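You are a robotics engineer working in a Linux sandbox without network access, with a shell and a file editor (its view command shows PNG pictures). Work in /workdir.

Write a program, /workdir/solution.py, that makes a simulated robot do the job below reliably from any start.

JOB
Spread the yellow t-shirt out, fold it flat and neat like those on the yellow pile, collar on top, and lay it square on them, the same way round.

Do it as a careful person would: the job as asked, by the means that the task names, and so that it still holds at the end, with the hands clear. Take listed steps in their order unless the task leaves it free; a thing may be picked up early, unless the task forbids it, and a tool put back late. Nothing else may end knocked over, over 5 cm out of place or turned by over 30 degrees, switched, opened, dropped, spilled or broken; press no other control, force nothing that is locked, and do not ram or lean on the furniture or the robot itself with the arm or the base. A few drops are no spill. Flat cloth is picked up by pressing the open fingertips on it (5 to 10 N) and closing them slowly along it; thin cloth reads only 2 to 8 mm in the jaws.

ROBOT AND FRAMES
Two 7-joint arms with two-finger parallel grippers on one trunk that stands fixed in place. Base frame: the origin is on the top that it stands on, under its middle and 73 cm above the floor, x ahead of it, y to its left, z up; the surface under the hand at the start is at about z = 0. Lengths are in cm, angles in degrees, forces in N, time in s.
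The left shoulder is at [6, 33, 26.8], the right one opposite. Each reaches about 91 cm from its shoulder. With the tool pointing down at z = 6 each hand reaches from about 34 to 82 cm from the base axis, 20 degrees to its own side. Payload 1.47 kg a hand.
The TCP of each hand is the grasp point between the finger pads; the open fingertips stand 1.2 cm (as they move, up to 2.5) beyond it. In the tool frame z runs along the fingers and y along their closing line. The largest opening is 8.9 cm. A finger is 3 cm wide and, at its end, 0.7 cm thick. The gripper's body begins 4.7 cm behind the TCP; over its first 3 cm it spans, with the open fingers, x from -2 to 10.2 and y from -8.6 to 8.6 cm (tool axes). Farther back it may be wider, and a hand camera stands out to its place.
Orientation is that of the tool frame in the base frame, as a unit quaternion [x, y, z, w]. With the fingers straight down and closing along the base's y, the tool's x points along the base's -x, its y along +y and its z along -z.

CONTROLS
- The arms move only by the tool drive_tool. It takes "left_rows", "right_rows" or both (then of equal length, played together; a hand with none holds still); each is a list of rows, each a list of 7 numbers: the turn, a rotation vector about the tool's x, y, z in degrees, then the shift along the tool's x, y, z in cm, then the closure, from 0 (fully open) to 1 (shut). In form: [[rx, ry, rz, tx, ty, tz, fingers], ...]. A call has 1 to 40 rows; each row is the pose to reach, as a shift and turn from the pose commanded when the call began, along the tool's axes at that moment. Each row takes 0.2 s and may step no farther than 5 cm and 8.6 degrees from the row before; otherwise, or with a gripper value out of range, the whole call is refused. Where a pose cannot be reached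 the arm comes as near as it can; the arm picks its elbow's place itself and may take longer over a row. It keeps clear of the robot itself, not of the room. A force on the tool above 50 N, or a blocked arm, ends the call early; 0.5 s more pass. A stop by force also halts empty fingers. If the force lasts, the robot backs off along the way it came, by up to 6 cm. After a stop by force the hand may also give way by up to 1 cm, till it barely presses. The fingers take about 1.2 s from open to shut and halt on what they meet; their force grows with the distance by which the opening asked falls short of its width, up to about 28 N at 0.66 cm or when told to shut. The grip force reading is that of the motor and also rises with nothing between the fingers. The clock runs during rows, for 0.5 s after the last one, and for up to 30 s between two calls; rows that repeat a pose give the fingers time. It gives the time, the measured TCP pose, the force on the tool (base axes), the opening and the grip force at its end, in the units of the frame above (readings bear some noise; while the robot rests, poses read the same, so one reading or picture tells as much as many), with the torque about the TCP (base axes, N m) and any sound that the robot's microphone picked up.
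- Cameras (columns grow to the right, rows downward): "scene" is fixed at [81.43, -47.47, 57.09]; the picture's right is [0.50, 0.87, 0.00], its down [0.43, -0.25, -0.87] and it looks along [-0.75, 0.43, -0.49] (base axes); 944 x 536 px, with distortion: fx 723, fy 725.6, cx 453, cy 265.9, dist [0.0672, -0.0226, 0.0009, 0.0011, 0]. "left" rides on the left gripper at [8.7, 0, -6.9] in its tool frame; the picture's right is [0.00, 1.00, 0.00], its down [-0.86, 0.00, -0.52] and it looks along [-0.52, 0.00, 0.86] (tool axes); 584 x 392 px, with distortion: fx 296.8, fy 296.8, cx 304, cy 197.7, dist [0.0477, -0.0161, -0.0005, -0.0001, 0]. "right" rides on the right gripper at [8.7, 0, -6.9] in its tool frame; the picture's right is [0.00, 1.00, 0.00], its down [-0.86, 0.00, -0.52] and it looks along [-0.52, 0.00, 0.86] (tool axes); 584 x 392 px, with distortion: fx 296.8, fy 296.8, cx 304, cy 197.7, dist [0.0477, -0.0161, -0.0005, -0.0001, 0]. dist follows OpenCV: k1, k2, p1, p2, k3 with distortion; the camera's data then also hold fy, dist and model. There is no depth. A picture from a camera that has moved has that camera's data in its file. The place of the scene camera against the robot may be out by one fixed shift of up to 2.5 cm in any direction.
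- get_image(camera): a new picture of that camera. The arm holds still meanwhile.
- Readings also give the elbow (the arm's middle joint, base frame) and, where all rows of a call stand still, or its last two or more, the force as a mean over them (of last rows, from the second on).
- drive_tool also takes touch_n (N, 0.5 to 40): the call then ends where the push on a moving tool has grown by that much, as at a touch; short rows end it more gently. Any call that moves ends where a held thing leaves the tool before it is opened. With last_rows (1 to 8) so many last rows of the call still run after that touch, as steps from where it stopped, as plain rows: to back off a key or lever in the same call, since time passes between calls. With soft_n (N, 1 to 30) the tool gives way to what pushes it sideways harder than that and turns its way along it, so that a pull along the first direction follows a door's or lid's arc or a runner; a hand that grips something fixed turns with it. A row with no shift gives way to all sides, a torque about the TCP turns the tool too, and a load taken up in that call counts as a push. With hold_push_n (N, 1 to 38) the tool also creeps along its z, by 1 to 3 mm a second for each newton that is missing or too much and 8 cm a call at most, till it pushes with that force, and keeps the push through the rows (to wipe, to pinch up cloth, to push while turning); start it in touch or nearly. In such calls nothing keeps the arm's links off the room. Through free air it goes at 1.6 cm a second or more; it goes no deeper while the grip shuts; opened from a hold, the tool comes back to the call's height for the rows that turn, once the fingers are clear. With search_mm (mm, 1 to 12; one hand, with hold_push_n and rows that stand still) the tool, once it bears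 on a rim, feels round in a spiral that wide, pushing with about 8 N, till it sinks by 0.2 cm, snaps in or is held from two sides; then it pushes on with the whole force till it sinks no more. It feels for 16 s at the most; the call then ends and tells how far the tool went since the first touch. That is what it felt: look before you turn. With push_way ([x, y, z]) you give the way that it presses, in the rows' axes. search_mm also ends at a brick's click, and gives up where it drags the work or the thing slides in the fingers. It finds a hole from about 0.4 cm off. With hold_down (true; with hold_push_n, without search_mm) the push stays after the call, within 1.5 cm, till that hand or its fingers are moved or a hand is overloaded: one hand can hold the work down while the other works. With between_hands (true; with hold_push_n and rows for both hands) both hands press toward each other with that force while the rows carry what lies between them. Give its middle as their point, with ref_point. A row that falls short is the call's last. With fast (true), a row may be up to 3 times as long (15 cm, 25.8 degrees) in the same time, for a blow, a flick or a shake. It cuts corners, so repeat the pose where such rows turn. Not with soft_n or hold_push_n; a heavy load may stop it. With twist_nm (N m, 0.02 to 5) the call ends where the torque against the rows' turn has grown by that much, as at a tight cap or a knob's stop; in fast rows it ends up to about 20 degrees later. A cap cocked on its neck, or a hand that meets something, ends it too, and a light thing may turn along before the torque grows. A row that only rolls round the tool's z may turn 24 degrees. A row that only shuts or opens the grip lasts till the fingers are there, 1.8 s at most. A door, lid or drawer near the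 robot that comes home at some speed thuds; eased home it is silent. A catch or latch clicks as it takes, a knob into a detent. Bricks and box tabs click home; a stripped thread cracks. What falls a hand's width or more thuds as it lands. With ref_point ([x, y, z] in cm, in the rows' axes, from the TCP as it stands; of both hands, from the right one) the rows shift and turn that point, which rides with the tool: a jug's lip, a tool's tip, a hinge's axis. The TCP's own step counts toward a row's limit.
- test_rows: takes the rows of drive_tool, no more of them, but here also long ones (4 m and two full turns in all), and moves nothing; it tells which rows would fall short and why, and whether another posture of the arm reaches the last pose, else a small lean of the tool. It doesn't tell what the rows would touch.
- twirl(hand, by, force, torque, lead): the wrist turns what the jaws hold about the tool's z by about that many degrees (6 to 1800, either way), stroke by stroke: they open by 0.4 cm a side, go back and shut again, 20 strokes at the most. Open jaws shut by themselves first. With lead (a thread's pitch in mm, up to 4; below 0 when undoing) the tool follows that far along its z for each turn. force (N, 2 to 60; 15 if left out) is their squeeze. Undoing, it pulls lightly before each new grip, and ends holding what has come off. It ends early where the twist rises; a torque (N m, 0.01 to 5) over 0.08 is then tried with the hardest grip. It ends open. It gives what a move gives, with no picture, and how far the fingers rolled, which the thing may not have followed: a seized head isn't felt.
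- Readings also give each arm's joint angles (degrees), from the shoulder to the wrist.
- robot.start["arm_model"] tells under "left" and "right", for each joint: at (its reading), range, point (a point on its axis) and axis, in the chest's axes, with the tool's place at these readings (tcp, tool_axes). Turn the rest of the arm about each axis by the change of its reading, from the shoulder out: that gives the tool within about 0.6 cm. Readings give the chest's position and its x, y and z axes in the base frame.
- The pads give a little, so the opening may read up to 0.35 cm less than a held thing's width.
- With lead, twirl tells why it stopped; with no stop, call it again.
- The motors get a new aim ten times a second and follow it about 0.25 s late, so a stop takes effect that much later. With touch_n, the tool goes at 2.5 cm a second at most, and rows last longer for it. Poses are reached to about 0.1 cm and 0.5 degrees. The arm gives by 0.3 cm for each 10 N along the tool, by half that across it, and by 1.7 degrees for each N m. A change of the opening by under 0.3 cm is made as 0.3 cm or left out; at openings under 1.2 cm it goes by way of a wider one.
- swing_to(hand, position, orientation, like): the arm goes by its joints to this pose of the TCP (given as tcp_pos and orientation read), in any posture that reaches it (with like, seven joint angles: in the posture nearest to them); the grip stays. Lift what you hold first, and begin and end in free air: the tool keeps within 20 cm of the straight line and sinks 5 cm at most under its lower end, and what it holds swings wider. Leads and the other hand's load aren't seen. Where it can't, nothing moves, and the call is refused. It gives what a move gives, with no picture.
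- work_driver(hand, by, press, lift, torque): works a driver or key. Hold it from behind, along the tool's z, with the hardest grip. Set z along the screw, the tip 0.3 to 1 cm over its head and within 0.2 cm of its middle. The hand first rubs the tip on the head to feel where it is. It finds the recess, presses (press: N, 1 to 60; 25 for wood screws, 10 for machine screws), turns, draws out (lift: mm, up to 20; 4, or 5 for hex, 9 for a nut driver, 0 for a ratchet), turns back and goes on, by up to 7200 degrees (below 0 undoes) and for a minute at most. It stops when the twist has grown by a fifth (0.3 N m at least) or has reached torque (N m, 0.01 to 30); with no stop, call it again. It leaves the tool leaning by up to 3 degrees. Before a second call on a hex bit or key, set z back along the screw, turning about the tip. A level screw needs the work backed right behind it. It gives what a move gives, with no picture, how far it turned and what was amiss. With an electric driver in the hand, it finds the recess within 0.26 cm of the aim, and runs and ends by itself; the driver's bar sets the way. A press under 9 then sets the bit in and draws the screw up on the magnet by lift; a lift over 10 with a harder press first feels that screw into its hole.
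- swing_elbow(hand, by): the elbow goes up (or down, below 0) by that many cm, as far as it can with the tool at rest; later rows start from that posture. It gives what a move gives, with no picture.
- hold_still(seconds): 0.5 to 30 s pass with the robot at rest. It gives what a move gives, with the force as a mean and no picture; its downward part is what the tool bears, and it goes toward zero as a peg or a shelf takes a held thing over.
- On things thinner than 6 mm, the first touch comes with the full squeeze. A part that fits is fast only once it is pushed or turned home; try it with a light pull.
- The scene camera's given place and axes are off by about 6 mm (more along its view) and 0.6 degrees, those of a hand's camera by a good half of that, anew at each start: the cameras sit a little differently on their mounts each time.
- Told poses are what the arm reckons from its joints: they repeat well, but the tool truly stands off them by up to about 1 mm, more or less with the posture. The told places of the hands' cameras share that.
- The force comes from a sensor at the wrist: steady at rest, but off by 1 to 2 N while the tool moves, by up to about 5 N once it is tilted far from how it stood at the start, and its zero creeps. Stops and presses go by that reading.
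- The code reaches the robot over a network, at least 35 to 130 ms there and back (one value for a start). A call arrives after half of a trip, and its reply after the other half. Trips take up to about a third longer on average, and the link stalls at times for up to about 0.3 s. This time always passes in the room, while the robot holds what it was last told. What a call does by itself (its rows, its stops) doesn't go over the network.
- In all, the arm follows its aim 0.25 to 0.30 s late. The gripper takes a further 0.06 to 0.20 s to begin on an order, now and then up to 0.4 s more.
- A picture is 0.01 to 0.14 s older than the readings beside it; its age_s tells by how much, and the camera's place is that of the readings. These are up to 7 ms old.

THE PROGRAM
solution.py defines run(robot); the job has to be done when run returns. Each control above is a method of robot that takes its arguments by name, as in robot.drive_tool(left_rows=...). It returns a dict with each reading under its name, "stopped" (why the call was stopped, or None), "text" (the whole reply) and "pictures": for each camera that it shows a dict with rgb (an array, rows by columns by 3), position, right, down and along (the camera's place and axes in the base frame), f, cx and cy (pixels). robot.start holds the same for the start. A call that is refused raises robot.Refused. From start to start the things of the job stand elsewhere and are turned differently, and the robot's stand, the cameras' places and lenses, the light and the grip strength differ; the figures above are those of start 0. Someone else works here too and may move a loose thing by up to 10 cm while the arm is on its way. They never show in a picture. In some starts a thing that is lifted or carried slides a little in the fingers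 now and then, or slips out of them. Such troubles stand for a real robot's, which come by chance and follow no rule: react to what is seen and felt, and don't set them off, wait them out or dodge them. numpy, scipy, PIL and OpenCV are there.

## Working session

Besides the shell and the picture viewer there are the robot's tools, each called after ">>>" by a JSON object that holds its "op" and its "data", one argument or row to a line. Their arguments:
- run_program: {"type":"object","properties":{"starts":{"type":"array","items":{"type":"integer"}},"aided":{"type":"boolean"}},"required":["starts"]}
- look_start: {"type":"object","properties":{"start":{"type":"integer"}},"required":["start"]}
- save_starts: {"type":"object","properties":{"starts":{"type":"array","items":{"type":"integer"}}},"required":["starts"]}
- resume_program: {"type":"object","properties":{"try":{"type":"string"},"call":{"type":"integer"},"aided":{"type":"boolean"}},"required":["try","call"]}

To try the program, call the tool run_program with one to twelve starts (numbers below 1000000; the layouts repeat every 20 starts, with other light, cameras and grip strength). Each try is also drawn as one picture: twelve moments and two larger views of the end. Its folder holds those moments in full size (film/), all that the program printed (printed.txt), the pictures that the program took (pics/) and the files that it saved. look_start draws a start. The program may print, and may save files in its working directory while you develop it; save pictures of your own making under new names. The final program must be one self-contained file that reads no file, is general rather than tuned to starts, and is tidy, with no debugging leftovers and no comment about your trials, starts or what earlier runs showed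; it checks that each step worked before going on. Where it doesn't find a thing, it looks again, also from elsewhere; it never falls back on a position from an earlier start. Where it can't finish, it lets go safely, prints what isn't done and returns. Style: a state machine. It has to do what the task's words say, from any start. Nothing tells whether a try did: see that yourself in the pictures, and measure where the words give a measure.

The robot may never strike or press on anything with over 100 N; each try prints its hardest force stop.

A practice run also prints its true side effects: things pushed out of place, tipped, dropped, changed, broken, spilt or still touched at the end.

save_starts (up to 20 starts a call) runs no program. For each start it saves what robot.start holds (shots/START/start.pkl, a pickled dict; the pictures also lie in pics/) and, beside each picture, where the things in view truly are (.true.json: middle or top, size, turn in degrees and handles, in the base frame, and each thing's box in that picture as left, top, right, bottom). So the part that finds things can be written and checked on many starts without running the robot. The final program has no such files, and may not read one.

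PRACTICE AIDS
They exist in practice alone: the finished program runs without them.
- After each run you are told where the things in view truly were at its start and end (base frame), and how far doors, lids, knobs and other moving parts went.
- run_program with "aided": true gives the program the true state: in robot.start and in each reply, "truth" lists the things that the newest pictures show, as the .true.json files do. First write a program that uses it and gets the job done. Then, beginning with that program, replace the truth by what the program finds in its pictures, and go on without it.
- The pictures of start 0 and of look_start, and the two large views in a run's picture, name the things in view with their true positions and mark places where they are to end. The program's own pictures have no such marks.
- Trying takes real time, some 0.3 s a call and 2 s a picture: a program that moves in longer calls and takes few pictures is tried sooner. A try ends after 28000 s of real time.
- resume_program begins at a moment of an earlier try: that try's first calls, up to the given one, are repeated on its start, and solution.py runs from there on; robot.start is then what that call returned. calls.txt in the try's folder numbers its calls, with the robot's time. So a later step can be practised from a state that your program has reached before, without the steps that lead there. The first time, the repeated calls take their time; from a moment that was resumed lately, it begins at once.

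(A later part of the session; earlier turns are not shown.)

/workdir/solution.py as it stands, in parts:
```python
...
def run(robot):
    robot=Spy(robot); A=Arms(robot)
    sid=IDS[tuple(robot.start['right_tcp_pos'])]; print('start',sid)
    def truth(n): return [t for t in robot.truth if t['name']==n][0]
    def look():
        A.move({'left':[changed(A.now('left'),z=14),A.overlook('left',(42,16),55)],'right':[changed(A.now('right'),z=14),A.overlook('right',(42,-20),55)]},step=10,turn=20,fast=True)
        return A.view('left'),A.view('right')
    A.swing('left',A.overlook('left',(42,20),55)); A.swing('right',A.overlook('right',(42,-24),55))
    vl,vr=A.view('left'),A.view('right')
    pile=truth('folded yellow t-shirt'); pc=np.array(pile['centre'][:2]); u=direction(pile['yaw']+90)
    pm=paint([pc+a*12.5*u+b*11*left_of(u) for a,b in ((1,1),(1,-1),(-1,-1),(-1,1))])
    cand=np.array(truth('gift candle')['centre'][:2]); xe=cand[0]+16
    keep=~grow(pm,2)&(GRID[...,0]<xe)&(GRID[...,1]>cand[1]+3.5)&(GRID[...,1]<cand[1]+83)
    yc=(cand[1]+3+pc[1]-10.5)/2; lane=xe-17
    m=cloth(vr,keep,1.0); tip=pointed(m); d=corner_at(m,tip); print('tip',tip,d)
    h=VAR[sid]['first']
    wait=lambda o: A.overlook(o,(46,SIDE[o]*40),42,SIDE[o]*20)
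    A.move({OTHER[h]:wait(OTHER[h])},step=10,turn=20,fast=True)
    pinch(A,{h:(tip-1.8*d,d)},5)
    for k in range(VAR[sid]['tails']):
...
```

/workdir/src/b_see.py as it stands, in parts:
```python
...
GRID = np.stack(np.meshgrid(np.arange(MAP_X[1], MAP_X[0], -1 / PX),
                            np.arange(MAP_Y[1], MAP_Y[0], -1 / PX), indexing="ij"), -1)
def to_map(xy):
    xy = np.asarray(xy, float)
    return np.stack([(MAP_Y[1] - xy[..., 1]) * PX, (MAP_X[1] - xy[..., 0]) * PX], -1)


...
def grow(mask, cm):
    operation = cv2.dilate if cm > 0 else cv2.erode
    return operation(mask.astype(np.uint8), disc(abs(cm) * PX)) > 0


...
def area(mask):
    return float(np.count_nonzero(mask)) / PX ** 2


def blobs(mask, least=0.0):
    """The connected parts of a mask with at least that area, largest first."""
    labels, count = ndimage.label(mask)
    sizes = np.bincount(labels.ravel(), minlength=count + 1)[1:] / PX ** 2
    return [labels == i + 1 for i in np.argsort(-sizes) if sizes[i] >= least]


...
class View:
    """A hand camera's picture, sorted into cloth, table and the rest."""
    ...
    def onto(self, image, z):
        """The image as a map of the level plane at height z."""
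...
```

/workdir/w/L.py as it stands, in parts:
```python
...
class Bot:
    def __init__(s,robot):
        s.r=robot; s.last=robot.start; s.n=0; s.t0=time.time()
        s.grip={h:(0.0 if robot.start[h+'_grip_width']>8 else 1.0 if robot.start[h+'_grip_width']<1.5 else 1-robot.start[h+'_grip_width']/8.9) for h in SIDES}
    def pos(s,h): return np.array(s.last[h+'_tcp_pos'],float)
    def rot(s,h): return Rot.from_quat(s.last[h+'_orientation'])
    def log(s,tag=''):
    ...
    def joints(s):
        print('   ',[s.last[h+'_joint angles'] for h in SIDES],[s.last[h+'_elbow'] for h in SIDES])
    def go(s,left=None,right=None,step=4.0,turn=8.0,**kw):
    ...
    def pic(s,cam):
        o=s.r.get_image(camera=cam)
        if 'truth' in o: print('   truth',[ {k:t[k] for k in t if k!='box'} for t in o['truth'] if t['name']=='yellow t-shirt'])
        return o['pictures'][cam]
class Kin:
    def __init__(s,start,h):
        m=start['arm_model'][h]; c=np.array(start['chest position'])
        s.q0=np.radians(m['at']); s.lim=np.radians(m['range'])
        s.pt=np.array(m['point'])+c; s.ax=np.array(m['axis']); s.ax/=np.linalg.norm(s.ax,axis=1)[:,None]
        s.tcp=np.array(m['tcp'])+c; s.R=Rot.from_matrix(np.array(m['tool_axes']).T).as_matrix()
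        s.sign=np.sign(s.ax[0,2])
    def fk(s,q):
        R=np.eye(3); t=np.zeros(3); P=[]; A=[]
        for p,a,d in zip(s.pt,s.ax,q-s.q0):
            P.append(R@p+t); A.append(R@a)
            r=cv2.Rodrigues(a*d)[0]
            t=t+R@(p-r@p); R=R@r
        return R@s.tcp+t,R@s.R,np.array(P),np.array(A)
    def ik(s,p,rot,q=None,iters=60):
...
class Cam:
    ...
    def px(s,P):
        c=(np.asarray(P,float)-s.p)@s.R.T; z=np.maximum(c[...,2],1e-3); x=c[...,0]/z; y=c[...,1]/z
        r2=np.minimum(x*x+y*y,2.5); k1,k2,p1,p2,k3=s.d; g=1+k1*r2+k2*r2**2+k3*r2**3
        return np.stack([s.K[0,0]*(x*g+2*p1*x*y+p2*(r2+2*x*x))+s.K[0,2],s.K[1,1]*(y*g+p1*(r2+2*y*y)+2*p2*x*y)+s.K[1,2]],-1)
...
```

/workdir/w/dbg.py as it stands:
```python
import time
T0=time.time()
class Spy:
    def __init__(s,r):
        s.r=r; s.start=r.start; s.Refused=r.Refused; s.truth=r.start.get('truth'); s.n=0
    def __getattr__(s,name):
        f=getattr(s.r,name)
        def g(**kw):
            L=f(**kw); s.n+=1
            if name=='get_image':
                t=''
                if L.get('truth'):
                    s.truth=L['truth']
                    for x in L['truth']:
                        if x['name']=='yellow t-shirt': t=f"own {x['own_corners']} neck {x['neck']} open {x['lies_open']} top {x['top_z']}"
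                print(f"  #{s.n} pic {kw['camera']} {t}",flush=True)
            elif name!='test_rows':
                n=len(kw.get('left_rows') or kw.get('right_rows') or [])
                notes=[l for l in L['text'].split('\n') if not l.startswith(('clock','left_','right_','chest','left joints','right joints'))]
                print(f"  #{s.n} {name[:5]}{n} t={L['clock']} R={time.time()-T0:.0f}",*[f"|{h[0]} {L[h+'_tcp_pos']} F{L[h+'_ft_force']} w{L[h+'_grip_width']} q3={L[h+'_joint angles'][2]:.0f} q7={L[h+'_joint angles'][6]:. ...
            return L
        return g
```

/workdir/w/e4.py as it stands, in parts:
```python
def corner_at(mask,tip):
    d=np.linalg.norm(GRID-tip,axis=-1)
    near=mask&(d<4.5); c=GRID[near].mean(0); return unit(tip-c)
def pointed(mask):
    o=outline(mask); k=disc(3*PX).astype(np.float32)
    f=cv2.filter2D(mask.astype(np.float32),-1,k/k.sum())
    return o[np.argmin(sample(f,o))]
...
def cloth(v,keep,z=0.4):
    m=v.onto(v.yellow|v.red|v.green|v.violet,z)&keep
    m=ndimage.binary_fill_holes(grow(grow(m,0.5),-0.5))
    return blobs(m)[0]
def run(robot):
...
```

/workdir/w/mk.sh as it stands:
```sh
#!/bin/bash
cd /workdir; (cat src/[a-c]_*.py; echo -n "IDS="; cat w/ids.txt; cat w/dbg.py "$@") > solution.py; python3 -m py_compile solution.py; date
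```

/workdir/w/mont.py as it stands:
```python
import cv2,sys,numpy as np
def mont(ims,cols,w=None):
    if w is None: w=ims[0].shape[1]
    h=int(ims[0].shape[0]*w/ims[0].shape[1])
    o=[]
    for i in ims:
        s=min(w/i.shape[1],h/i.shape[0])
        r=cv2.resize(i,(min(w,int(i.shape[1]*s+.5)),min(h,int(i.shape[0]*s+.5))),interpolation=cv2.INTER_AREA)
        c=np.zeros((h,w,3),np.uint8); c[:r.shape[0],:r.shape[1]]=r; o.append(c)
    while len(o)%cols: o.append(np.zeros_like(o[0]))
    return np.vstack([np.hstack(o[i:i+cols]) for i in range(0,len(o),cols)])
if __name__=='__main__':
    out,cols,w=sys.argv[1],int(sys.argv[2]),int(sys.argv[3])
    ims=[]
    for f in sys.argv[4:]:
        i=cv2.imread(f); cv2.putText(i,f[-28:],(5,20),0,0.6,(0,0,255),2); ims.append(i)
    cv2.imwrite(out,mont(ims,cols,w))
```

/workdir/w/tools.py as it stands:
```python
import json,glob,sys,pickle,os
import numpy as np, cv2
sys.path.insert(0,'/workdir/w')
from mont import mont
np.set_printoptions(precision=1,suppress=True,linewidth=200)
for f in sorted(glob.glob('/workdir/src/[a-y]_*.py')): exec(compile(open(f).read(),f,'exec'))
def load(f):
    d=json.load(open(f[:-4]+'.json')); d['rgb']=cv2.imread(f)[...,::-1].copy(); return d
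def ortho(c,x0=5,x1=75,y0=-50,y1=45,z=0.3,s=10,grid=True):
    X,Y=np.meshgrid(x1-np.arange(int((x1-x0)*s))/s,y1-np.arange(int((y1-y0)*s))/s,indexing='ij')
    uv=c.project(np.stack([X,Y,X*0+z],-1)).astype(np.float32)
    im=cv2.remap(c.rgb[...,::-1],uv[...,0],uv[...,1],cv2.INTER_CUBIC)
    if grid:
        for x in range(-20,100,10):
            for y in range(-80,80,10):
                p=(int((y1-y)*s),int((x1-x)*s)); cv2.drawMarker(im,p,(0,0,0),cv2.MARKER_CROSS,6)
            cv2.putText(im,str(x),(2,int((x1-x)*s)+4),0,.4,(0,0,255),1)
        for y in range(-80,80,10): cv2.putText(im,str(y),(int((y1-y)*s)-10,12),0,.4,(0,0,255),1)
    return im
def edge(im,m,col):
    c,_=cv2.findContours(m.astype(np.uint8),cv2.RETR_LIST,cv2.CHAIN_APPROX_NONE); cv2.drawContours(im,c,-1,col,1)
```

```bash
cd /workdir/w; cat > mock.py <<'E'
import sys,json,pickle,numpy as np,cv2
sys.path.insert(0,'/workdir/w')
from L import Kin,Cam,Rot
class Refused(Exception): pass
class Mock:
    Refused=Refused
    def __init__(s,sid,aided=True,polys=None):
        s.start=pickle.load(open(f'/workdir/shots/{sid}/start.pkl','rb'))
        s.things=json.load(open(f'/workdir/shots/{sid}/pics/000_scene.true.json'))['things']
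        if aided: s.start['truth']=s.things
        s.aided=aided
        s.S={k:v for k,v in s.start.items() if k not in('pictures','arm_model')}
        s.kin={h:Kin(s.start,h) for h in('left','right')}
        s.q={h:np.radians(s.S[h+'_joint angles']) for h in s.kin}
        s.polys=polys; s.hook=None
    def out(s):
        o=dict(s.S); o['stopped']=None; o['text']=''; o['pictures']={}; return o
    def setp(s,h,p,r,fresh=False):
        q,e=s.kin[h].ik(p,r,None if fresh else s.q[h],60 if fresh else 25); s.q[h]=q
        if e>.6: print('   !!unreachable',h,np.round(p,1),round(e,1),np.degrees(q).round())
        s.S[h+'_tcp_pos']=np.round(p,2).tolist(); s.S[h+'_orientation']=r.as_quat().tolist(); s.S[h+'_joint angles']=np.degrees(q).round(1).tolist()
    def body(s,h):
        t,R,P,A=s.kin[h].fk(s.q[h]); L=lambda a,b,r,n=5:[(a+(b-a)*u,r) for u in np.linspace(0,1,n)]
        return L(P[0]*[1,1,0],P[1],6)+L(P[1],P[3],5.5)+L(P[3],P[4],5)+L(P[6],t-R[:,2]*9,4.8)+L(t-R[:,2]*7-R[:,1]*4,t-R[:,2]*7+R[:,1]*4,3,3)+[(t+R[:,0]*8.7-R[:,2]*7.5,2.2),(t,2)]
    def check(s):
        a,b=s.body('left'),s.body('right')
        g=min(np.linalg.norm(p-q)-r-w for p,r in a for q,w in b)
        if g<2: print('   !!arms close',round(g,1),s.S['left_tcp_pos'],s.S['right_tcp_pos'])
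        for B in (a,b):
            g=min(np.linalg.norm(p-q)-r-w for p,r in B[:5] for q,w in B[15:])
            if g<1: print('   !!self close',round(g,1),B[-1][0].round(1))
    def swing_to(s,hand,position,orientation,like=None):
        s.setp(hand,np.array(position),Rot.from_quat(orientation),True); s.S['clock']+=3; s.check(); return s.out()
    def hold_still(s,seconds): s.S['clock']+=seconds; return s.out()
    def drive_tool(s,left_rows=None,right_rows=None,fast=False,touch_n=None,**kw):
        R={h:r for h,r in(('left',left_rows),('right',right_rows)) if r}
        assert len({len(r) for r in R.values()})==1
        base={h:(np.array(s.S[h+'_tcp_pos']),Rot.from_quat(s.S[h+'_orientation'])) for h in R}
        prev={h:np.zeros(7) for h in R}; n=len(next(iter(R.values()))); assert n<=40
        for i in range(n):
            for h in R:
                r=np.array(R[h][i]); k=3 if fast else 1; assert 0<=r[6]<=1
                if np.linalg.norm(r[3:6]-prev[h][3:6])>5*k or np.degrees((Rot.from_rotvec(prev[h][:3],degrees=True).inv()*Rot.from_rotvec(r[:3],degrees=True)).magnitude())>8.6*k: raise Refused(f'step {h} {i} {r} {prev[h]}')
                prev[h]=r; s.setp(h,base[h][0]+base[h][1].apply(r[3:6]),base[h][1]*Rot.from_rotvec(r[:3],degrees=True))
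                s.S[h+'_grip_width']=max(.35,round(8.87*(1-r[6]),2))
            s.S['clock']=round(s.S['clock']+.2,1); s.check()
            if touch_n and len(R)==2 and np.linalg.norm(np.subtract(s.S['left_tcp_pos'],s.S['right_tcp_pos']))>48:
                o=s.out(); o['stopped']='touch'; return o
        s.S['clock']=round(s.S['clock']+.5,1)
        return s.out()
    def get_image(s,camera):
        d=dict(s.start['pictures'][camera])
        if camera!='scene':
            r=Rot.from_quat(s.S[camera+'_orientation'])
            d.update(position=np.array(s.S[camera+'_tcp_pos'])+r.apply([8.7,0,-6.9]),right=r.apply([0,1,0]),down=r.apply([-.857,0,-.516]),along=r.apply([-.516,0,.857]))
            c=Cam(d); im=np.zeros_like(d['rgb']); im[:]=(170,120,80)
            def fill(P,z,col):
                P=np.array(P,float); Q=np.vstack([np.linspace(a,b,20) for a,b in zip(P,np.roll(P,-1,0))])
                cv2.fillPoly(im,[np.clip(c.px(np.c_[Q,np.full(len(Q),z)]),-5000,5000).astype(np.int32)],col)
            T={t['name']:t for t in s.things[::-1]}; cx,cy,_=T['gift candle']['centre']
            fill([(cx-66,cy-36),(cx+16,cy-36),(cx+16,cy+84),(cx-66,cy+84)],0,(110,150,200))
            for n in('gift candle','gift candle tin','candle tin lid'):
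                fill([np.array(T[n]['centre'][:2])+3*np.array([np.cos(a),np.sin(a)]) for a in np.arange(0,6.2,.5)],1,(200,110,60))
            p=T['folded yellow t-shirt']; a=np.radians(p['yaw']+90); u=np.array([np.cos(a),np.sin(a)]); w=np.array([-u[1],u[0]])
            fill([np.array(p['centre'][:2])+i*11*u+j*9*w for i,j in((1,1),(1,-1),(-1,-1),(-1,1))],4,(225,195,70))
            for P in (s.hook(s) if s.hook else [np.array(T['yellow t-shirt']['corners'])[:,:2]]): fill(P,.4,(225,195,70))
            d['rgb']=im
        o=s.out(); o['pictures']={camera:d}; return o
if __name__=='__main__':
    G={}; exec(compile(open('/workdir/solution.py').read(),'solution.py','exec'),G)
    for sid in map(int,sys.argv[1:]): G['run'](Mock(sid))
E
python3 mock.py 5 3 2>&1 | cut -c1-190
```

```text
start 5
  #1 swing0 t=3.0 R=0 |l [38.1, 20.0, 44.6] F[0.0, 0.0, 0.0] w8.89 q3=0 q7=34 |r [36.58, -46.31, 33.17] F[0.0, 0.0, 0.0] w8.89 q3=23 q7=144 
  #2 swing0 t=6.0 R=0 |l [38.1, 20.0, 44.6] F[0.0, 0.0, 0.0] w8.89 q3=0 q7=34 |r [38.1, -24.0, 44.6] F[0.0, 0.0, 0.0] w8.89 q3=0 q7=24 
  #3 pic left own [[32.6, -23.9, 0.2], [33.8, -17.9, 0.2], [29.7, -16.4, 1.0], [38.7, -26.8, 0.1]] neck [41.9, -17.5, 1.5] open 0.2 top 7.1
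  #4 pic right own [[32.6, -23.9, 0.2], [33.8, -17.9, 0.2], [29.7, -16.4, 1.0], [38.7, -26.8, 0.1]] neck [41.9, -17.5, 1.5] open 0.2 top 7.1
tip [34.5  -9.25] [0.06493773 0.99788932]
  #5 drive3 t=7.1 R=0 |l [42.34, 38.67, 31.6] F[0.0, 0.0, 0.0] w8.87 q3=-4 q7=24 |r [38.1, -24.0, 44.6] F[0.0, 0.0, 0.0] w8.89 q3=0 q7=24 
  #6 drive5 t=8.6 R=1 |l [42.34, 38.67, 31.6] F[0.0, 0.0, 0.0] w8.87 q3=-4 q7=24 |r [34.38, -11.05, 11.0] F[0.0, 0.0, 0.0] w5.0 q3=0 q7=131 
  #7 drive4 t=9.9 R=1 |l [42.34, 38.67, 31.6] F[0.0, 0.0, 0.0] w8.87 q3=-4 q7=24 |r [34.38, -11.05, 2.16] F[0.0, 0.0, 0.0] w5.0 q3=0 q7=131 
  #8 drive1 t=10.6 R=1 |l [42.34, 38.67, 31.6] F[0.0, 0.0, 0.0] w8.87 q3=-4 q7=24 |r [34.38, -11.05, 2.16] F[0.0, 0.0, 0.0] w0.35 q3=-0 q7=131 
  #9 drive26 t=16.3 R=2 |l [51.34, 3.67, 29.6] F[0.0, 0.0, 0.0] w8.87 q3=0 q7=78 |r [55.0, -31.0, 19.0] F[0.0, 0.0, 0.0] w0.35 q3=-0 q7=82 
  #10 pic left own [[32.6, -23.9, 0.2], [33.8, -17.9, 0.2], [29.7, -16.4, 1.0], [38.7, -26.8, 0.1]] neck [41.9, -17.5, 1.5] open 0.2 top 7.1
tail [34. -9.] [-0.37495115  0.92704457]
  #11 drive5 t=17.8 R=2 |l [34.86, -11.13, 11.0] F[0.0, 0.0, 0.0] w4.0 q3=1 q7=-11 |r [55.0, -31.0, 19.0] F[0.0, 0.0, 0.0] w0.35 q3=-0 q7=82 
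  #12 drive4 t=19.1 R=2 |l [34.86, -11.13, 2.29] F[0.0, 0.0, 0.0] w4.0 q3=0 q7=-11 |r [55.0, -31.0, 19.0] F[0.0, 0.0, 0.0] w0.35 q3=-0 q7=82 
  #13 drive1 t=19.8 R=2 |l [34.86, -11.13, 2.29] F[0.0, 0.0, 0.0] w0.35 q3=0 q7=-11 |r [55.0, -31.0, 19.0] F[0.0, 0.0, 0.0] w0.35 q3=-0 q7=82 
  #14 drive3 t=20.9 R=2 |l [34.86, -11.13, 2.29] F[0.0, 0.0, 0.0] w0.35 q3=0 q7=-11 |r [55.0, -25.0, 12.0] F[0.0, 0.0, 0.0] w5.0 q3=0 q7=89 
  #15 drive29 t=27.2 R=3 |l [55.0, 31.0, 27.0] F[0.0, 0.0, 0.0] w0.35 q3=-0 q7=82 |r [51.34, -3.67, 29.6] F[0.0, 0.0, 0.0] w8.87 q3=0 q7=78 
  #16 pic right own [[32.6, -23.9, 0.2], [33.8, -17.9, 0.2], [29.7, -16.4, 1.0], [38.7, -26.8, 0.1]] neck [41.9, -17.5, 1.5] open 0.2 top 7.1
tail [ 38. -31.] [-0.14288026 -0.98973998]
  #17 drive5 t=28.7 R=4 |l [55.0, 31.0, 27.0] F[0.0, 0.0, 0.0] w0.35 q3=-0 q7=82 |r [38.33, -28.72, 11.0] F[0.0, 0.0, 0.0] w4.0 q3=-1 q7=106 
  #18 drive4 t=30.0 R=4 |l [55.0, 31.0, 27.0] F[0.0, 0.0, 0.0] w0.35 q3=-0 q7=82 |r [38.33, -28.72, 2.29] F[0.0, 0.0, 0.0] w4.0 q3=-0 q7=106 
  #19 drive1 t=30.7 R=4 |l [55.0, 31.0, 27.0] F[0.0, 0.0, 0.0] w0.35 q3=-0 q7=82 |r [38.33, -28.72, 2.29] F[0.0, 0.0, 0.0] w0.35 q3=0 q7=106 
  #20 drive11 t=33.4 R=4 |l [32.0, 8.65, 42.0] F[0.0, 0.0, 0.0] w0.35 q3=0 q7=133 |r [32.0, -29.35, 42.0] F[0.0, 0.0, 0.0] w0.35 q3=-0 q7=98 
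  #21 drive24 t=35.6 R=5 |l [32.0, 14.15, 42.0] F[0.0, 0.0, 0.0] w0.35 q3=-0 q7=126 |r [32.0, -34.85, 42.0] F[0.0, 0.0, 0.0] w0.35 q3=-0 q7=86 
stretched 49.0
  #22 pic left own [[32.6, -23.9, 0.2], [33.8, -17.9, 0.2], [29.7, -16.4, 1.0], [38.7, -26.8, 0.1]] neck [41.9, -17.5, 1.5] open 0.2 top 7.1
  #23 pic scene own [[32.6, -23.9, 0.2], [33.8, -17.9, 0.2], [29.7, -16.4, 1.0], [38.7, -26.8, 0.1]] neck [41.9, -17.5, 1.5] open 0.2 top 7.1
  #24 drive17 t=39.5 R=5 |l [57.66, 13.77, 3.0] F[0.0, 0.0, 0.0] w4.0 q3=-0 q7=118 |r [64.34, -33.77, 3.0] F[0.0, 0.0, 0.0] w4.0 q3=0 q7=81 
  #25 drive8 t=41.6 R=6 |l [38.1, 16.0, 44.6] F[0.0, 0.0, 0.0] w8.87 q3=1 q7=42 |r [38.1, -20.0, 44.6] F[0.0, 0.0, 0.0] w8.87 q3=2 q7=32 
  #26 pic left own [[32.6, -23.9, 0.2], [33.8, -17.9, 0.2], [29.7, -16.4, 1.0], [38.7, -26.8, 0.1]] neck [41.9, -17.5, 1.5] open 0.2 top 7.1
  #27 pic right own [[32.6, -23.9, 0.2], [33.8, -17.9, 0.2], [29.7, -16.4, 1.0], [38.7, -26.8, 0.1]] neck [41.9, -17.5, 1.5] open 0.2 top 7.1
start 3
  #1 swing0 t=3.0 R=6 |l [38.1, 20.0, 44.6] F[0.0, 0.0, 0.0] w8.88 q3=0 q7=34 |r [38.69, -36.79, 28.83] F[0.0, 0.0, 0.0] w8.88 q3=37 q7=151 
  #2 swing0 t=6.0 R=6 |l [38.1, 20.0, 44.6] F[0.0, 0.0, 0.0] w8.88 q3=0 q7=34 |r [38.1, -24.0, 44.6] F[0.0, 0.0, 0.0] w8.88 q3=0 q7=24 
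  #3 pic left own [[25.7, -16.5, 0.2], [27.9, -10.7, 0.2], [24.1, -8.6, 1.0], [31.2, -20.3, 0.1]] neck [35.9, -11.8, 1.5] open 0.2 top 7.1
  #4 pic right own [[25.7, -16.5, 0.2], [27.9, -10.7, 0.2], [24.1, -8.6, 1.0], [31.2, -20.3, 0.1]] neck [35.9, -11.8, 1.5] open 0.2 top 7.1
tip [ 39.25 -19.75] [ 0.9423486 -0.3346328]
  #5 drive3 t=7.1 R=6 |l [38.1, 20.0, 44.6] F[0.0, 0.0, 0.0] w8.88 q3=0 q7=34 |r [42.34, -38.67, 31.6] F[0.0, 0.0, 0.0] w8.87 q3=-2 q7=22 
  #6 drive6 t=8.8 R=6 |l [37.55, -19.15, 11.0] F[0.0, 0.0, 0.0] w5.0 q3=0 q7=39 |r [42.34, -38.67, 31.6] F[0.0, 0.0, 0.0] w8.87 q3=-2 q7=22 
  #7 drive4 t=10.1 R=7 |l [37.55, -19.15, 2.16] F[0.0, 0.0, 0.0] w5.0 q3=0 q7=39 |r [42.34, -38.67, 31.6] F[0.0, 0.0, 0.0] w8.87 q3=-2 q7=22 
  #8 drive1 t=10.8 R=7 |l [37.55, -19.15, 2.16] F[0.0, 0.0, 0.0] w0.35 q3=0 q7=39 |r [42.34, -38.67, 31.6] F[0.0, 0.0, 0.0] w8.87 q3=-2 q7=22 
  #9 drive26 t=16.5 R=8 |l [55.0, 31.0, 19.0] F[0.0, 0.0, 0.0] w0.35 q3=-0 q7=82 |r [51.34, -3.67, 29.6] F[0.0, 0.0, 0.0] w8.87 q3=0 q7=78 
  #10 pic right own [[25.7, -16.5, 0.2], [27.9, -10.7, 0.2], [24.1, -8.6, 1.0], [31.2, -20.3, 0.1]] neck [35.9, -11.8, 1.5] open 0.2 top 7.1
tail [ 25.5 -12. ] [-0.83152644 -0.55548518]
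  #11 drive4 t=17.8 R=8 |l [55.0, 31.0, 19.0] F[0.0, 0.0, 0.0] w0.35 q3=-0 q7=82 |r [27.41, -10.72, 11.0] F[0.0, 0.0, 0.0] w4.0 q3=-1 q7=13 
  #12 drive4 t=19.1 R=8 |l [55.0, 31.0, 19.0] F[0.0, 0.0, 0.0] w0.35 q3=-0 q7=82 |r [27.41, -10.72, 2.29] F[0.0, 0.0, 0.0] w4.0 q3=-0 q7=12 
  #13 drive1 t=19.8 R=8 |l [55.0, 31.0, 19.0] F[0.0, 0.0, 0.0] w0.35 q3=-0 q7=82 |r [27.41, -10.72, 2.29] F[0.0, 0.0, 0.0] w0.35 q3=0 q7=12 
  #14 drive19 t=24.1 R=9 |l [32.0, 6.2, 42.0] F[0.0, 0.0, 0.0] w0.35 q3=0 q7=136 |r [32.0, -31.8, 42.0] F[0.0, 0.0, 0.0] w0.35 q3=-0 q7=93 
  #15 drive24 t=26.3 R=9 |l [32.0, 11.7, 42.0] F[0.0, 0.0, 0.0] w0.35 q3=-0 q7=129 |r [32.0, -37.3, 42.0] F[0.0, 0.0, 0.0] w0.35 q3=-0 q7=81 
stretched 49.0
  #16 pic left own [[25.7, -16.5, 0.2], [27.9, -10.7, 0.2], [24.1, -8.6, 1.0], [31.2, -20.3, 0.1]] neck [35.9, -11.8, 1.5] open 0.2 top 7.1
  #17 pic scene own [[25.7, -16.5, 0.2], [27.9, -10.7, 0.2], [24.1, -8.6, 1.0], [31.2, -20.3, 0.1]] neck [35.9, -11.8, 1.5] open 0.2 top 7.1
  #18 drive7 t=28.2 R=9 |l [32.0, 11.2, 42.0] F[0.0, 0.0, 0.0] w0.35 q3=0 q7=130 |r [32.0, -36.8, 42.0] F[0.0, 0.0, 0.0] w0.35 q3=-0 q7=82 
  #19 pic scene own [[25.7, -16.5, 0.2], [27.9, -10.7, 0.2], [24.1, -8.6, 1.0], [31.2, -20.3, 0.1]] neck [35.9, -11.8, 1.5] open 0.2 top 7.1
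  #20 drive17 t=32.1 R=10 |l [57.66, 13.77, 3.0] F[0.0, 0.0, 0.0] w4.0 q3=-0 q7=118 |r [64.34, -33.77, 3.0] F[0.0, 0.0, 0.0] w4.0 q3=0 q7=81 
  #21 drive8 t=34.2 R=10 |l [38.1, 16.0, 44.6] F[0.0, 0.0, 0.0] w8.87 q3=1 q7=42 |r [38.1, -20.0, 44.6] F[0.0, 0.0, 0.0] w8.87 q3=2 q7=32 
  #22 pic left own [[25.7, -16.5, 0.2], [27.9, -10.7, 0.2], [24.1, -8.6, 1.0], [31.2, -20.3, 0.1]] neck [35.9, -11.8, 1.5] open 0.2 top 7.1
  #23 pic right own [[25.7, -16.5, 0.2], [27.9, -10.7, 0.2], [24.1, -8.6, 1.0], [31.2, -20.3, 0.1]] neck [35.9, -11.8, 1.5] open 0.2 top 7.1
```

```bash
cd /workdir/w; cat >> dbg.py <<'E'
import builtins
_LOG=open('log.txt','w')
def print(*a,**k):
    builtins.print(*a,file=_LOG,flush=True)
E
./mk.sh w/e4.py
```

```text
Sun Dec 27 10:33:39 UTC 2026
```

>>> {"op": "run_program", "data": {
  "starts": [0,2,3,5,6,7,11,12],
  "aided": true
}}

```text
start 0: the program crashed; ended at 8 s after 4 calls; force stops 0; side effects: none; picture: runs/005_start0/film.png
truly, at the start (base frame, cm): yellow t-shirt middle [29.6, -20.0, 2.8], its own corners (two of the hem, then the upper outer ends) [[25.3, -22.8, 0.2], [27.6, -17.1, 0.2], [23.9, -14.9, 1.0], [30.8, -26.7, 0.1]], the middle of its top edge [35.6, -18.2, 1.5], 21% lying open; candle tin lid middle [38.0, -44.0, 0.7], turned -90.0 degrees; gift candle tin middle [47.0, -44.0, 2.3], turned -90.0 degrees; gift candle middle [56.0, -44.0, 1.8], turned -90.0 degrees; leaf cloth middle [28.4, -61.2, 2.1], its own corners [[18.5, -60.0, 1.0], [27.3, -57.9, 0.1], [43.9, -54.9, 1.0], [28.4, -72.2, 0.2]], 28% lying open; folded yellow t-shirt middle [30.4, 26.4, 3.1], turned -82.0 degrees; folded yellow t-shirt middle [30.6, 26.1, 1.0], turned -84.0 degrees; pink gift tray middle [58.0, -62.5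, 1.5], turned -90.0 degrees
truly, at the end (base frame, cm): yellow t-shirt middle [29.6, -20.0, 2.8], its own corners (two of the hem, then the upper outer ends) [[25.3, -22.8, 0.2], [27.6, -17.1, 0.2], [23.9, -14.9, 1.0], [30.8, -26.7, 0.1]], the middle of its top edge [35.6, -18.2, 1.5], 21% lying open; folded yellow t-shirt middle [30.4, 26.4, 3.1], turned -82.0 degrees; folded yellow t-shirt middle [30.6, 26.1, 1.0], turned -84.0 degrees
Traceback (most recent call last):
  File "solution.py", line 348, in run
    cand=np.array(truth('gift candle')['centre'][:2]); xe=cand[0]+16
                  ~~~~~^^^^^^^^^^^^^^^
  File "solution.py", line 340, in truth
    def truth(n): return [t for t in robot.truth if t['name']==n][0]
                         ~~~~~~~~~~~~~~~~~~~~~~~~~~~~~~~~~~~~~~~~^^^
IndexError: list index out of range

start 2: the program crashed; ended at 9 s after 4 calls; force stops 0; side effects: none; picture: runs/005_start2/film.png
truly, at the start (base frame, cm): yellow t-shirt middle [34.2, -12.3, 2.8], its own corners (two of the hem, then the upper outer ends) [[30.3, -15.7, 0.2], [31.8, -9.7, 0.2], [27.8, -8.0, 1.0], [36.2, -18.9, 0.1]], the middle of its top edge [39.9, -9.8, 1.5], 20% lying open; candle tin lid middle [38.0, -44.0, 0.7], turned -90.0 degrees; gift candle tin middle [47.0, -44.0, 2.3], turned -90.0 degrees; gift candle middle [56.0, -44.0, 1.8], turned -90.0 degrees; folded yellow t-shirt middle [28.5, 24.1, 3.1], turned -69.0 degrees; folded yellow t-shirt middle [28.7, 23.4, 1.0], turned -72.0 degrees
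truly, at the end (base frame, cm): yellow t-shirt middle [34.2, -12.3, 2.8], its own corners (two of the hem, then the upper outer ends) [[30.3, -15.7, 0.2], [31.8, -9.7, 0.2], [27.8, -8.0, 1.0], [36.2, -18.9, 0.1]], the middle of its top edge [39.9, -9.8, 1.5], 20% lying open; folded yellow t-shirt middle [28.5, 24.1, 3.1], turned -69.0 degrees; folded yellow t-shirt middle [28.7, 23.4, 1.0], turned -72.0 degrees
Traceback (most recent call last):
  File "solution.py", line 348, in run
    cand=np.array(truth('gift candle')['centre'][:2]); xe=cand[0]+16
                  ~~~~~^^^^^^^^^^^^^^^
  File "solution.py", line 340, in truth
    def truth(n): return [t for t in robot.truth if t['name']==n][0]
                         ~~~~~~~~~~~~~~~~~~~~~~~~~~~~~~~~~~~~~~~~^^^
IndexError: list index out of range

start 3: the program crashed; ended at 8 s after 4 calls; force stops 0; side effects: none; picture: runs/005_start3/film.png
truly, at the start (base frame, cm): yellow t-shirt middle [29.9, -13.6, 2.8], its own corners (two of the hem, then the upper outer ends) [[25.7, -16.5, 0.2], [27.9, -10.7, 0.2], [24.1, -8.6, 1.0], [31.2, -20.3, 0.1]], the middle of its top edge [35.9, -11.8, 1.5], 20% lying open; candle tin lid middle [38.0, -44.0, 0.7], turned -90.0 degrees; gift candle tin middle [47.0, -44.0, 2.3], turned -90.0 degrees; gift candle middle [56.0, -44.0, 1.8], turned -90.0 degrees; leaf cloth middle [28.4, -61.2, 2.1], its own corners [[18.4, -60.0, 1.0], [27.3, -57.9, 0.1], [43.9, -54.9, 1.0], [28.4, -72.2, 0.2]], 28% lying open; folded yellow t-shirt middle [28.8, 19.9, 3.1], turned -94.0 degrees; folded yellow t-shirt middle [28.6, 18.6, 1.0], turned -97.0 degrees; pink gift tray middle [58.0, -62.5, 1.5], turned -90.0 degrees
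truly, at the end (base frame, cm): yellow t-shirt middle [29.9, -13.6, 2.8], its own corners (two of the hem, then the upper outer ends) [[25.7, -16.5, 0.2], [27.9, -10.7, 0.2], [24.1, -8.6, 1.0], [31.2, -20.3, 0.1]], the middle of its top edge [35.9, -11.8, 1.5], 20% lying open; folded yellow t-shirt middle [28.8, 19.9, 3.1], turned -94.0 degrees; folded yellow t-shirt middle [28.6, 18.6, 1.0], turned -97.0 degrees
Traceback (most recent call last):
  File "solution.py", line 348, in run
    cand=np.array(truth('gift candle')['centre'][:2]); xe=cand[0]+16
                  ~~~~~^^^^^^^^^^^^^^^
  File "solution.py", line 340, in truth
    def truth(n): return [t for t in robot.truth if t['name']==n][0]
                         ~~~~~~~~~~~~~~~~~~~~~~~~~~~~~~~~~~~~~~~~^^^
IndexError: list index out of range

start 5: the program crashed; ended at 8 s after 4 calls; force stops 0; side effects: none; picture: runs/005_start5/film.png
truly, at the start (base frame, cm): yellow t-shirt middle [36.3, -20.3, 2.8], its own corners (two of the hem, then the upper outer ends) [[32.6, -23.9, 0.2], [33.8, -17.9, 0.2], [29.7, -16.4, 1.0], [38.7, -26.8, 0.1]], the middle of its top edge [41.9, -17.5, 1.5], 20% lying open; candle tin lid middle [38.0, -44.0, 0.7], turned -90.0 degrees; gift candle tin middle [47.0, -44.0, 2.3], turned -90.0 degrees; leaf cloth middle [28.4, -61.2, 2.1], its own corners [[18.5, -60.0, 1.0], [27.3, -57.9, 0.1], [43.9, -54.9, 1.0], [28.4, -72.2, 0.2]], 28% lying open; gift candle middle [56.0, -44.0, 1.8], turned -90.0 degrees; pink gift tray middle [58.0, -62.5, 1.5], turned -90.0 degrees; folded yellow t-shirt middle [29.0, 24.8, 3.1], turned -94.0 degrees; folded yellow t-shirt middle [28.8, 23.6, 1.0], turned -96.0 degrees
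truly, at the end (base frame, cm): yellow t-shirt middle [36.3, -20.3, 2.8], its own corners (two of the hem, then the upper outer ends) [[32.6, -23.9, 0.2], [33.8, -17.9, 0.2], [29.7, -16.4, 1.0], [38.7, -26.8, 0.1]], the middle of its top edge [41.9, -17.5, 1.5], 20% lying open; folded yellow t-shirt middle [29.0, 24.8, 3.1], turned -94.0 degrees; folded yellow t-shirt middle [28.8, 23.6, 1.0], turned -96.0 degrees
Traceback (most recent call last):
  File "solution.py", line 348, in run
    cand=np.array(truth('gift candle')['centre'][:2]); xe=cand[0]+16
                  ~~~~~^^^^^^^^^^^^^^^
  File "solution.py", line 340, in truth
    def truth(n): return [t for t in robot.truth if t['name']==n][0]
                         ~~~~~~~~~~~~~~~~~~~~~~~~~~~~~~~~~~~~~~~~^^^
IndexError: list index out of range

start 6: the program crashed; ended at 7 s after 4 calls; force stops 0; side effects: none; picture: runs/005_start6/film.png
truly, at the start (base frame, cm): yellow t-shirt middle [31.6, -18.8, 2.8], its own corners (two of the hem, then the upper outer ends) [[27.5, -21.8, 0.2], [29.5, -16.0, 0.2], [25.7, -14.0, 1.0], [33.1, -25.5, 0.1]], the middle of its top edge [37.6, -16.8, 1.6], 20% lying open; gift candle tin middle [47.0, -44.0, 2.3], turned -90.0 degrees; candle tin lid middle [38.0, -44.0, 0.7], turned -90.0 degrees; gift candle middle [56.0, -44.0, 1.8], turned -90.0 degrees; leaf cloth middle [28.4, -61.2, 2.1], its own corners [[18.4, -60.0, 1.0], [27.3, -57.9, 0.1], [43.9, -54.9, 1.0], [28.4, -72.2, 0.2]], 28% lying open; pink gift tray middle [58.0, -62.5, 1.5], turned -90.0 degrees; folded yellow t-shirt middle [29.6, 24.0, 3.1], turned -101.0 degrees
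truly, at the end (base frame, cm): yellow t-shirt middle [31.6, -18.8, 2.8], its own corners (two of the hem, then the upper outer ends) [[27.5, -21.8, 0.2], [29.5, -16.0, 0.2], [25.7, -14.0, 1.0], [33.1, -25.5, 0.1]], the middle of its top edge [37.6, -16.8, 1.6], 20% lying open; folded yellow t-shirt middle [29.6, 24.0, 3.1], turned -101.0 degrees; folded yellow t-shirt middle [29.3, 22.8, 1.0], turned -104.0 degrees
Traceback (most recent call last):
  File "solution.py", line 348, in run
    cand=np.array(truth('gift candle')['centre'][:2]); xe=cand[0]+16
                  ~~~~~^^^^^^^^^^^^^^^
  File "solution.py", line 340, in truth
    def truth(n): return [t for t in robot.truth if t['name']==n][0]
                         ~~~~~~~~~~~~~~~~~~~~~~~~~~~~~~~~~~~~~~~~^^^
IndexError: list index out of range

start 7: the program crashed; ended at 8 s after 4 calls; force stops 0; side effects: none; picture: runs/005_start7/film.png
truly, at the start (base frame, cm): yellow t-shirt middle [37.1, -19.4, 2.8], its own corners (two of the hem, then the upper outer ends) [[33.3, -22.9, 0.2], [34.6, -16.9, 0.2], [30.5, -15.4, 1.0], [39.4, -25.9, 0.1]], the middle of its top edge [42.7, -16.7, 1.5], 20% lying open; candle tin lid middle [38.0, -44.0, 0.7], turned -90.0 degrees; leaf cloth middle [28.4, -61.2, 2.1], its own corners [[18.5, -60.0, 1.0], [27.3, -57.9, 0.1], [43.9, -54.9, 1.0], [28.4, -72.2, 0.2]], 28% lying open; gift candle tin middle [47.0, -44.0, 2.3], turned -90.0 degrees; gift candle middle [56.0, -44.0, 1.8], turned -90.0 degrees; pink gift tray middle [58.0, -62.5, 1.5], turned -90.0 degrees; folded yellow t-shirt middle [28.3, 26.4, 3.1], turned -83.0 degrees; folded yellow t-shirt middle [28.5, 26.0, 1.0], turned -86.0 degrees
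truly, at the end (base frame, cm): yellow t-shirt middle [37.1, -19.4, 2.8], its own corners (two of the hem, then the upper outer ends) [[33.3, -22.9, 0.2], [34.6, -16.9, 0.2], [30.5, -15.4, 1.0], [39.4, -25.9, 0.1]], the middle of its top edge [42.7, -16.7, 1.5], 20% lying open; folded yellow t-shirt middle [28.3, 26.4, 3.1], turned -83.0 degrees
Traceback (most recent call last):
  File "solution.py", line 348, in run
    cand=np.array(truth('gift candle')['centre'][:2]); xe=cand[0]+16
                  ~~~~~^^^^^^^^^^^^^^^
  File "solution.py", line 340, in truth
    def truth(n): return [t for t in robot.truth if t['name']==n][0]
                         ~~~~~~~~~~~~~~~~~~~~~~~~~~~~~~~~~~~~~~~~^^^
IndexError: list index out of range

start 11: the program crashed; ended at 8 s after 4 calls; force stops 0; side effects: none; picture: runs/005_start11/film.png
truly, at the start (base frame, cm): yellow t-shirt middle [35.0, -16.5, 2.8], its own corners (two of the hem, then the upper outer ends) [[31.3, -20.1, 0.2], [32.5, -14.1, 0.2], [28.4, -12.6, 1.0], [37.4, -23.0, 0.1]], the middle of its top edge [40.5, -13.7, 1.5], 20% lying open; gift candle tin middle [47.0, -44.0, 2.3], turned -90.0 degrees; candle tin lid middle [38.0, -44.0, 0.7], turned -90.0 degrees; gift candle middle [56.0, -44.0, 1.8], turned -90.0 degrees; leaf cloth middle [28.4, -61.2, 2.1], its own corners [[18.4, -60.0, 1.0], [27.3, -57.9, 0.1], [43.9, -54.9, 1.0], [28.4, -72.2, 0.2]], 28% lying open; pink gift tray middle [58.0, -62.5, 1.5], turned -90.0 degrees; folded yellow t-shirt middle [28.4, 25.9, 3.1], turned -102.0 degrees
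truly, at the end (base frame, cm): yellow t-shirt middle [35.0, -16.5, 2.8], its own corners (two of the hem, then the upper outer ends) [[31.3, -20.1, 0.2], [32.5, -14.1, 0.2], [28.4, -12.6, 1.0], [37.4, -23.0, 0.1]], the middle of its top edge [40.5, -13.7, 1.5], 20% lying open; folded yellow t-shirt middle [28.4, 25.9, 3.1], turned -102.0 degrees
Traceback (most recent call last):
  File "solution.py", line 348, in run
    cand=np.array(truth('gift candle')['centre'][:2]); xe=cand[0]+16
                  ~~~~~^^^^^^^^^^^^^^^
  File "solution.py", line 340, in truth
    def truth(n): return [t for t in robot.truth if t['name']==n][0]
                         ~~~~~~~~~~~~~~~~~~~~~~~~~~~~~~~~~~~~~~~~^^^
IndexError: list index out of range

start 12: the program crashed; ended at 8 s after 4 calls; force stops 0; side effects: none; picture: runs/005_start12/film.png
truly, at the start (base frame, cm): yellow t-shirt middle [30.8, -11.5, 2.8], its own corners (two of the hem, then the upper outer ends) [[26.6, -14.4, 0.2], [28.8, -8.6, 0.2], [25.0, -6.5, 1.0], [32.1, -18.2, 0.1]], the middle of its top edge [36.8, -9.6, 1.5], 20% lying open; gift candle tin middle [47.0, -44.0, 2.3], turned -90.0 degrees; gift candle middle [56.0, -44.0, 1.8], turned -90.0 degrees; candle tin lid middle [38.0, -44.0, 0.7], turned -90.0 degrees; pink gift tray middle [58.0, -62.5, 1.5], turned -90.0 degrees; folded yellow t-shirt middle [30.5, 25.4, 3.1], turned -77.0 degrees; leaf cloth middle [28.4, -61.2, 2.1], its own corners [[18.4, -60.0, 1.0], [27.3, -57.9, 0.1], [43.9, -54.9, 1.0], [28.4, -72.2, 0.2]], 28% lying open; folded yellow t-shirt middle [30.7, 25.2, 1.0], turned -80.0 degrees
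truly, at the end (base frame, cm): yellow t-shirt middle [30.8, -11.5, 2.8], its own corners (two of the hem, then the upper outer ends) [[26.6, -14.4, 0.2], [28.8, -8.6, 0.2], [25.0, -6.5, 1.0], [32.1, -18.2, 0.1]], the middle of its top edge [36.8, -9.6, 1.5], 20% lying open; folded yellow t-shirt middle [30.5, 25.4, 3.1], turned -77.0 degrees; folded yellow t-shirt middle [30.7, 25.2, 1.0], turned -80.0 degrees
Traceback (most recent call last):
  File "solution.py", line 348, in run
    cand=np.array(truth('gift candle')['centre'][:2]); xe=cand[0]+16
                  ~~~~~^^^^^^^^^^^^^^^
  File "solution.py", line 340, in truth
    def truth(n): return [t for t in robot.truth if t['name']==n][0]
                         ~~~~~~~~~~~~~~~~~~~~~~~~~~~~~~~~~~~~~~~~^^^
IndexError: list index out of range
```

```bash
cd /workdir; cut -c1-250 runs/005_start0/log.txt; python3 w/mont.py w/m.png 4 480 $(ls runs/005_start{0,2,6,11}/pics/*{left,right}.png | grep -v 000_ | sort)
```

```text
start 0
  #1 swing0 t=4.1 R=3 |l [38.15, 20.0, 44.58] F[-0.8, 0.0, -0.8] w8.87 q3=0 q7=34 |r [39.1, -41.76, 33.23] F[0.0, 0.1, -0.1] w8.87 q3=34 q7=147
  #2 swing0 t=7.3 R=6 |l [38.16, 20.0, 44.61] F[-0.9, -0.1, -1.0] w8.87 q3=0 q7=34 |r [38.09, -24.03, 44.6] F[0.0, 0.1, -0.1] w8.87 q3=1 q7=24
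  #3 pic left own [[25.3, -22.8, 0.2], [27.6, -17.1, 0.2], [23.9, -14.9, 1.0], [30.8, -26.7, 0.1]] neck [35.6, -18.2, 1.5] open 0.21 top 7.1
  #4 pic right own [[25.3, -22.8, 0.2], [27.6, -17.1, 0.2], [23.9, -14.9, 1.0], [30.8, -26.7, 0.1]] neck [35.6, -18.2, 1.5] open 0.21 top 7.1
```

View /workdir/w/m.png

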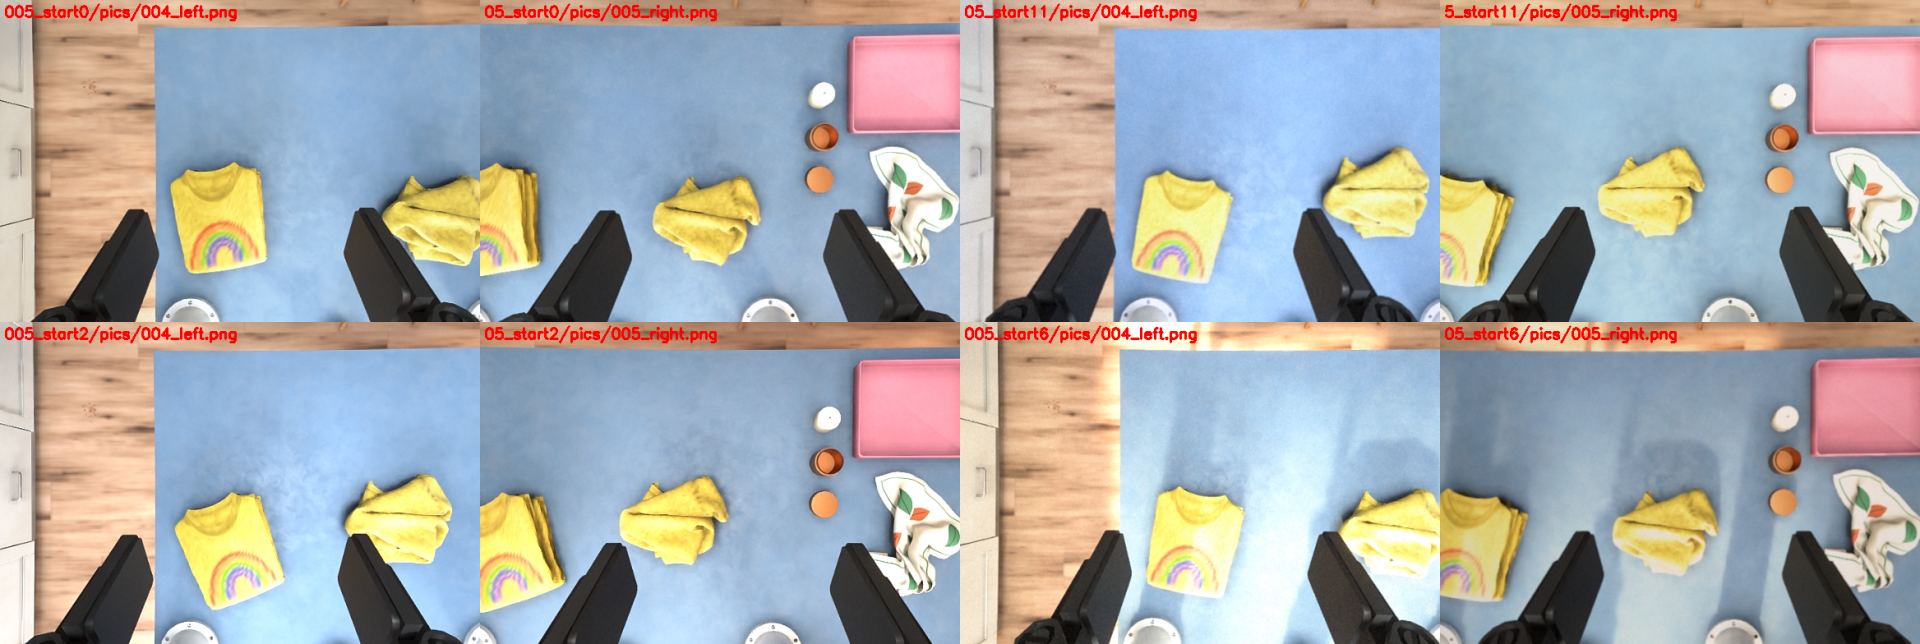

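```bash
cd /workdir/w; sed -i "s/for t in robot.truth if t\['name'\]==n\]/for t in robot.truth+robot.start['truth'] if t['name']==n]/" e4.py; python3 - <<'E'
from tools import *
exec(open('e4.py').read())
for s in (0,2,3,5,6,7,11,12):
    v=View(load(f'../runs/005_start{s}/pics/005_right.png'))
    m=cloth(v,(GRID[...,1]>-38)&(GRID[...,1]<5),1.0); t=pointed(m)
    T=json.load(open(f'../shots/{s}/pics/000_scene.true.json'))['things'][0]
    print(s,t,corner_at(m,t),t-T['neck'][:2],area(m))
E
./mk.sh w/e4.py
```

```text
0 [ 38.5 -15. ] [1.  0.1] [2.9 3.2] 301.75
2 [42. -7.] [1.  0.2] [2.1 2.8] 291.875
3 [38.5 -8.8] [1.  0.1] [2.6 3.1] 272.6875
5 [ 44.5 -15. ] [1.  0.2] [2.6 2.5] 291.8125
6 [ 31.5 -30. ] [-0.5 -0.9] [ -6.1 -13.2] 258.4375
7 [33.  -8.2] [-0.3  0.9] [-9.7  8.4] 241.125
11 [ 42.8 -10.2] [0.9 0.3] [2.2 3.4] 290.5
12 [74.8  4.8] [0.4 0.9] [38.  14.3] 187.75
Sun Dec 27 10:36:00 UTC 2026
```

```bash
cd /workdir/w; python3 - <<'E'
s=open('e4.py').read()
s=s.replace("""    m=v.onto(v.yellow|v.red|v.green|v.violet,z)&keep
    m=ndimage.binary_fill_holes(grow(grow(m,0.5),-0.5))
    return blobs(m)[0]""","""    m=v.onto(~v.table&v.clear,z)&keep; y=v.onto(v.yellow,z)
    m=grow(grow(ndimage.binary_fill_holes(m),-0.25),0.25)
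    return max(blobs(m,10),key=lambda b:area(b&y))""")
open('e4.py','w').write(s)
from tools import *
exec(open('e4.py').read())
o=[]
for s in (0,2,3,5,6,7,11,12):
    v=View(load(f'../runs/005_start{s}/pics/005_right.png'))
    m=cloth(v,(GRID[...,1]>-38)&(GRID[...,1]<5)&(GRID[...,0]<71),1.0); t=pointed(m)
    T=json.load(open(f'../shots/{s}/pics/000_scene.true.json'))['things'][0]
    print(s,t,corner_at(m,t),t-T['neck'][:2],area(m))
    im=v.onto(v.rgb,1.0)[...,::-1].copy(); edge(im,m,(0,0,255)); cv2.circle(im,tuple(to_map(t).astype(int)),4,(0,0,0),1); o.append(im[120:290,220:400])
cv2.imwrite('m.png',mont(o,4,400))
E
```

```text
0 [ 38.8 -15.8] [ 1. -0.] [3.1 2.4] 321.6875
2 [42.2 -7. ] [1.  0.2] [2.4 2.8] 310.5
3 [38.8 -9.2] [ 1. -0.] [2.9 2.6] 291.875
5 [ 44.8 -15. ] [1.  0.2] [2.9 2.5] 313.875
6 [ 40.5 -14.2] [1.  0.2] [2.9 2.6] 318.0
7 [ 44.8 -13.5] [1.  0.3] [2.  3.2] 303.3125
11 [ 43.2 -10.8] [1.  0.2] [2.8 2.9] 320.6875
12 [33.5  0.8] [-0.1  1. ] [-3.3 10.3] 276.4375
```

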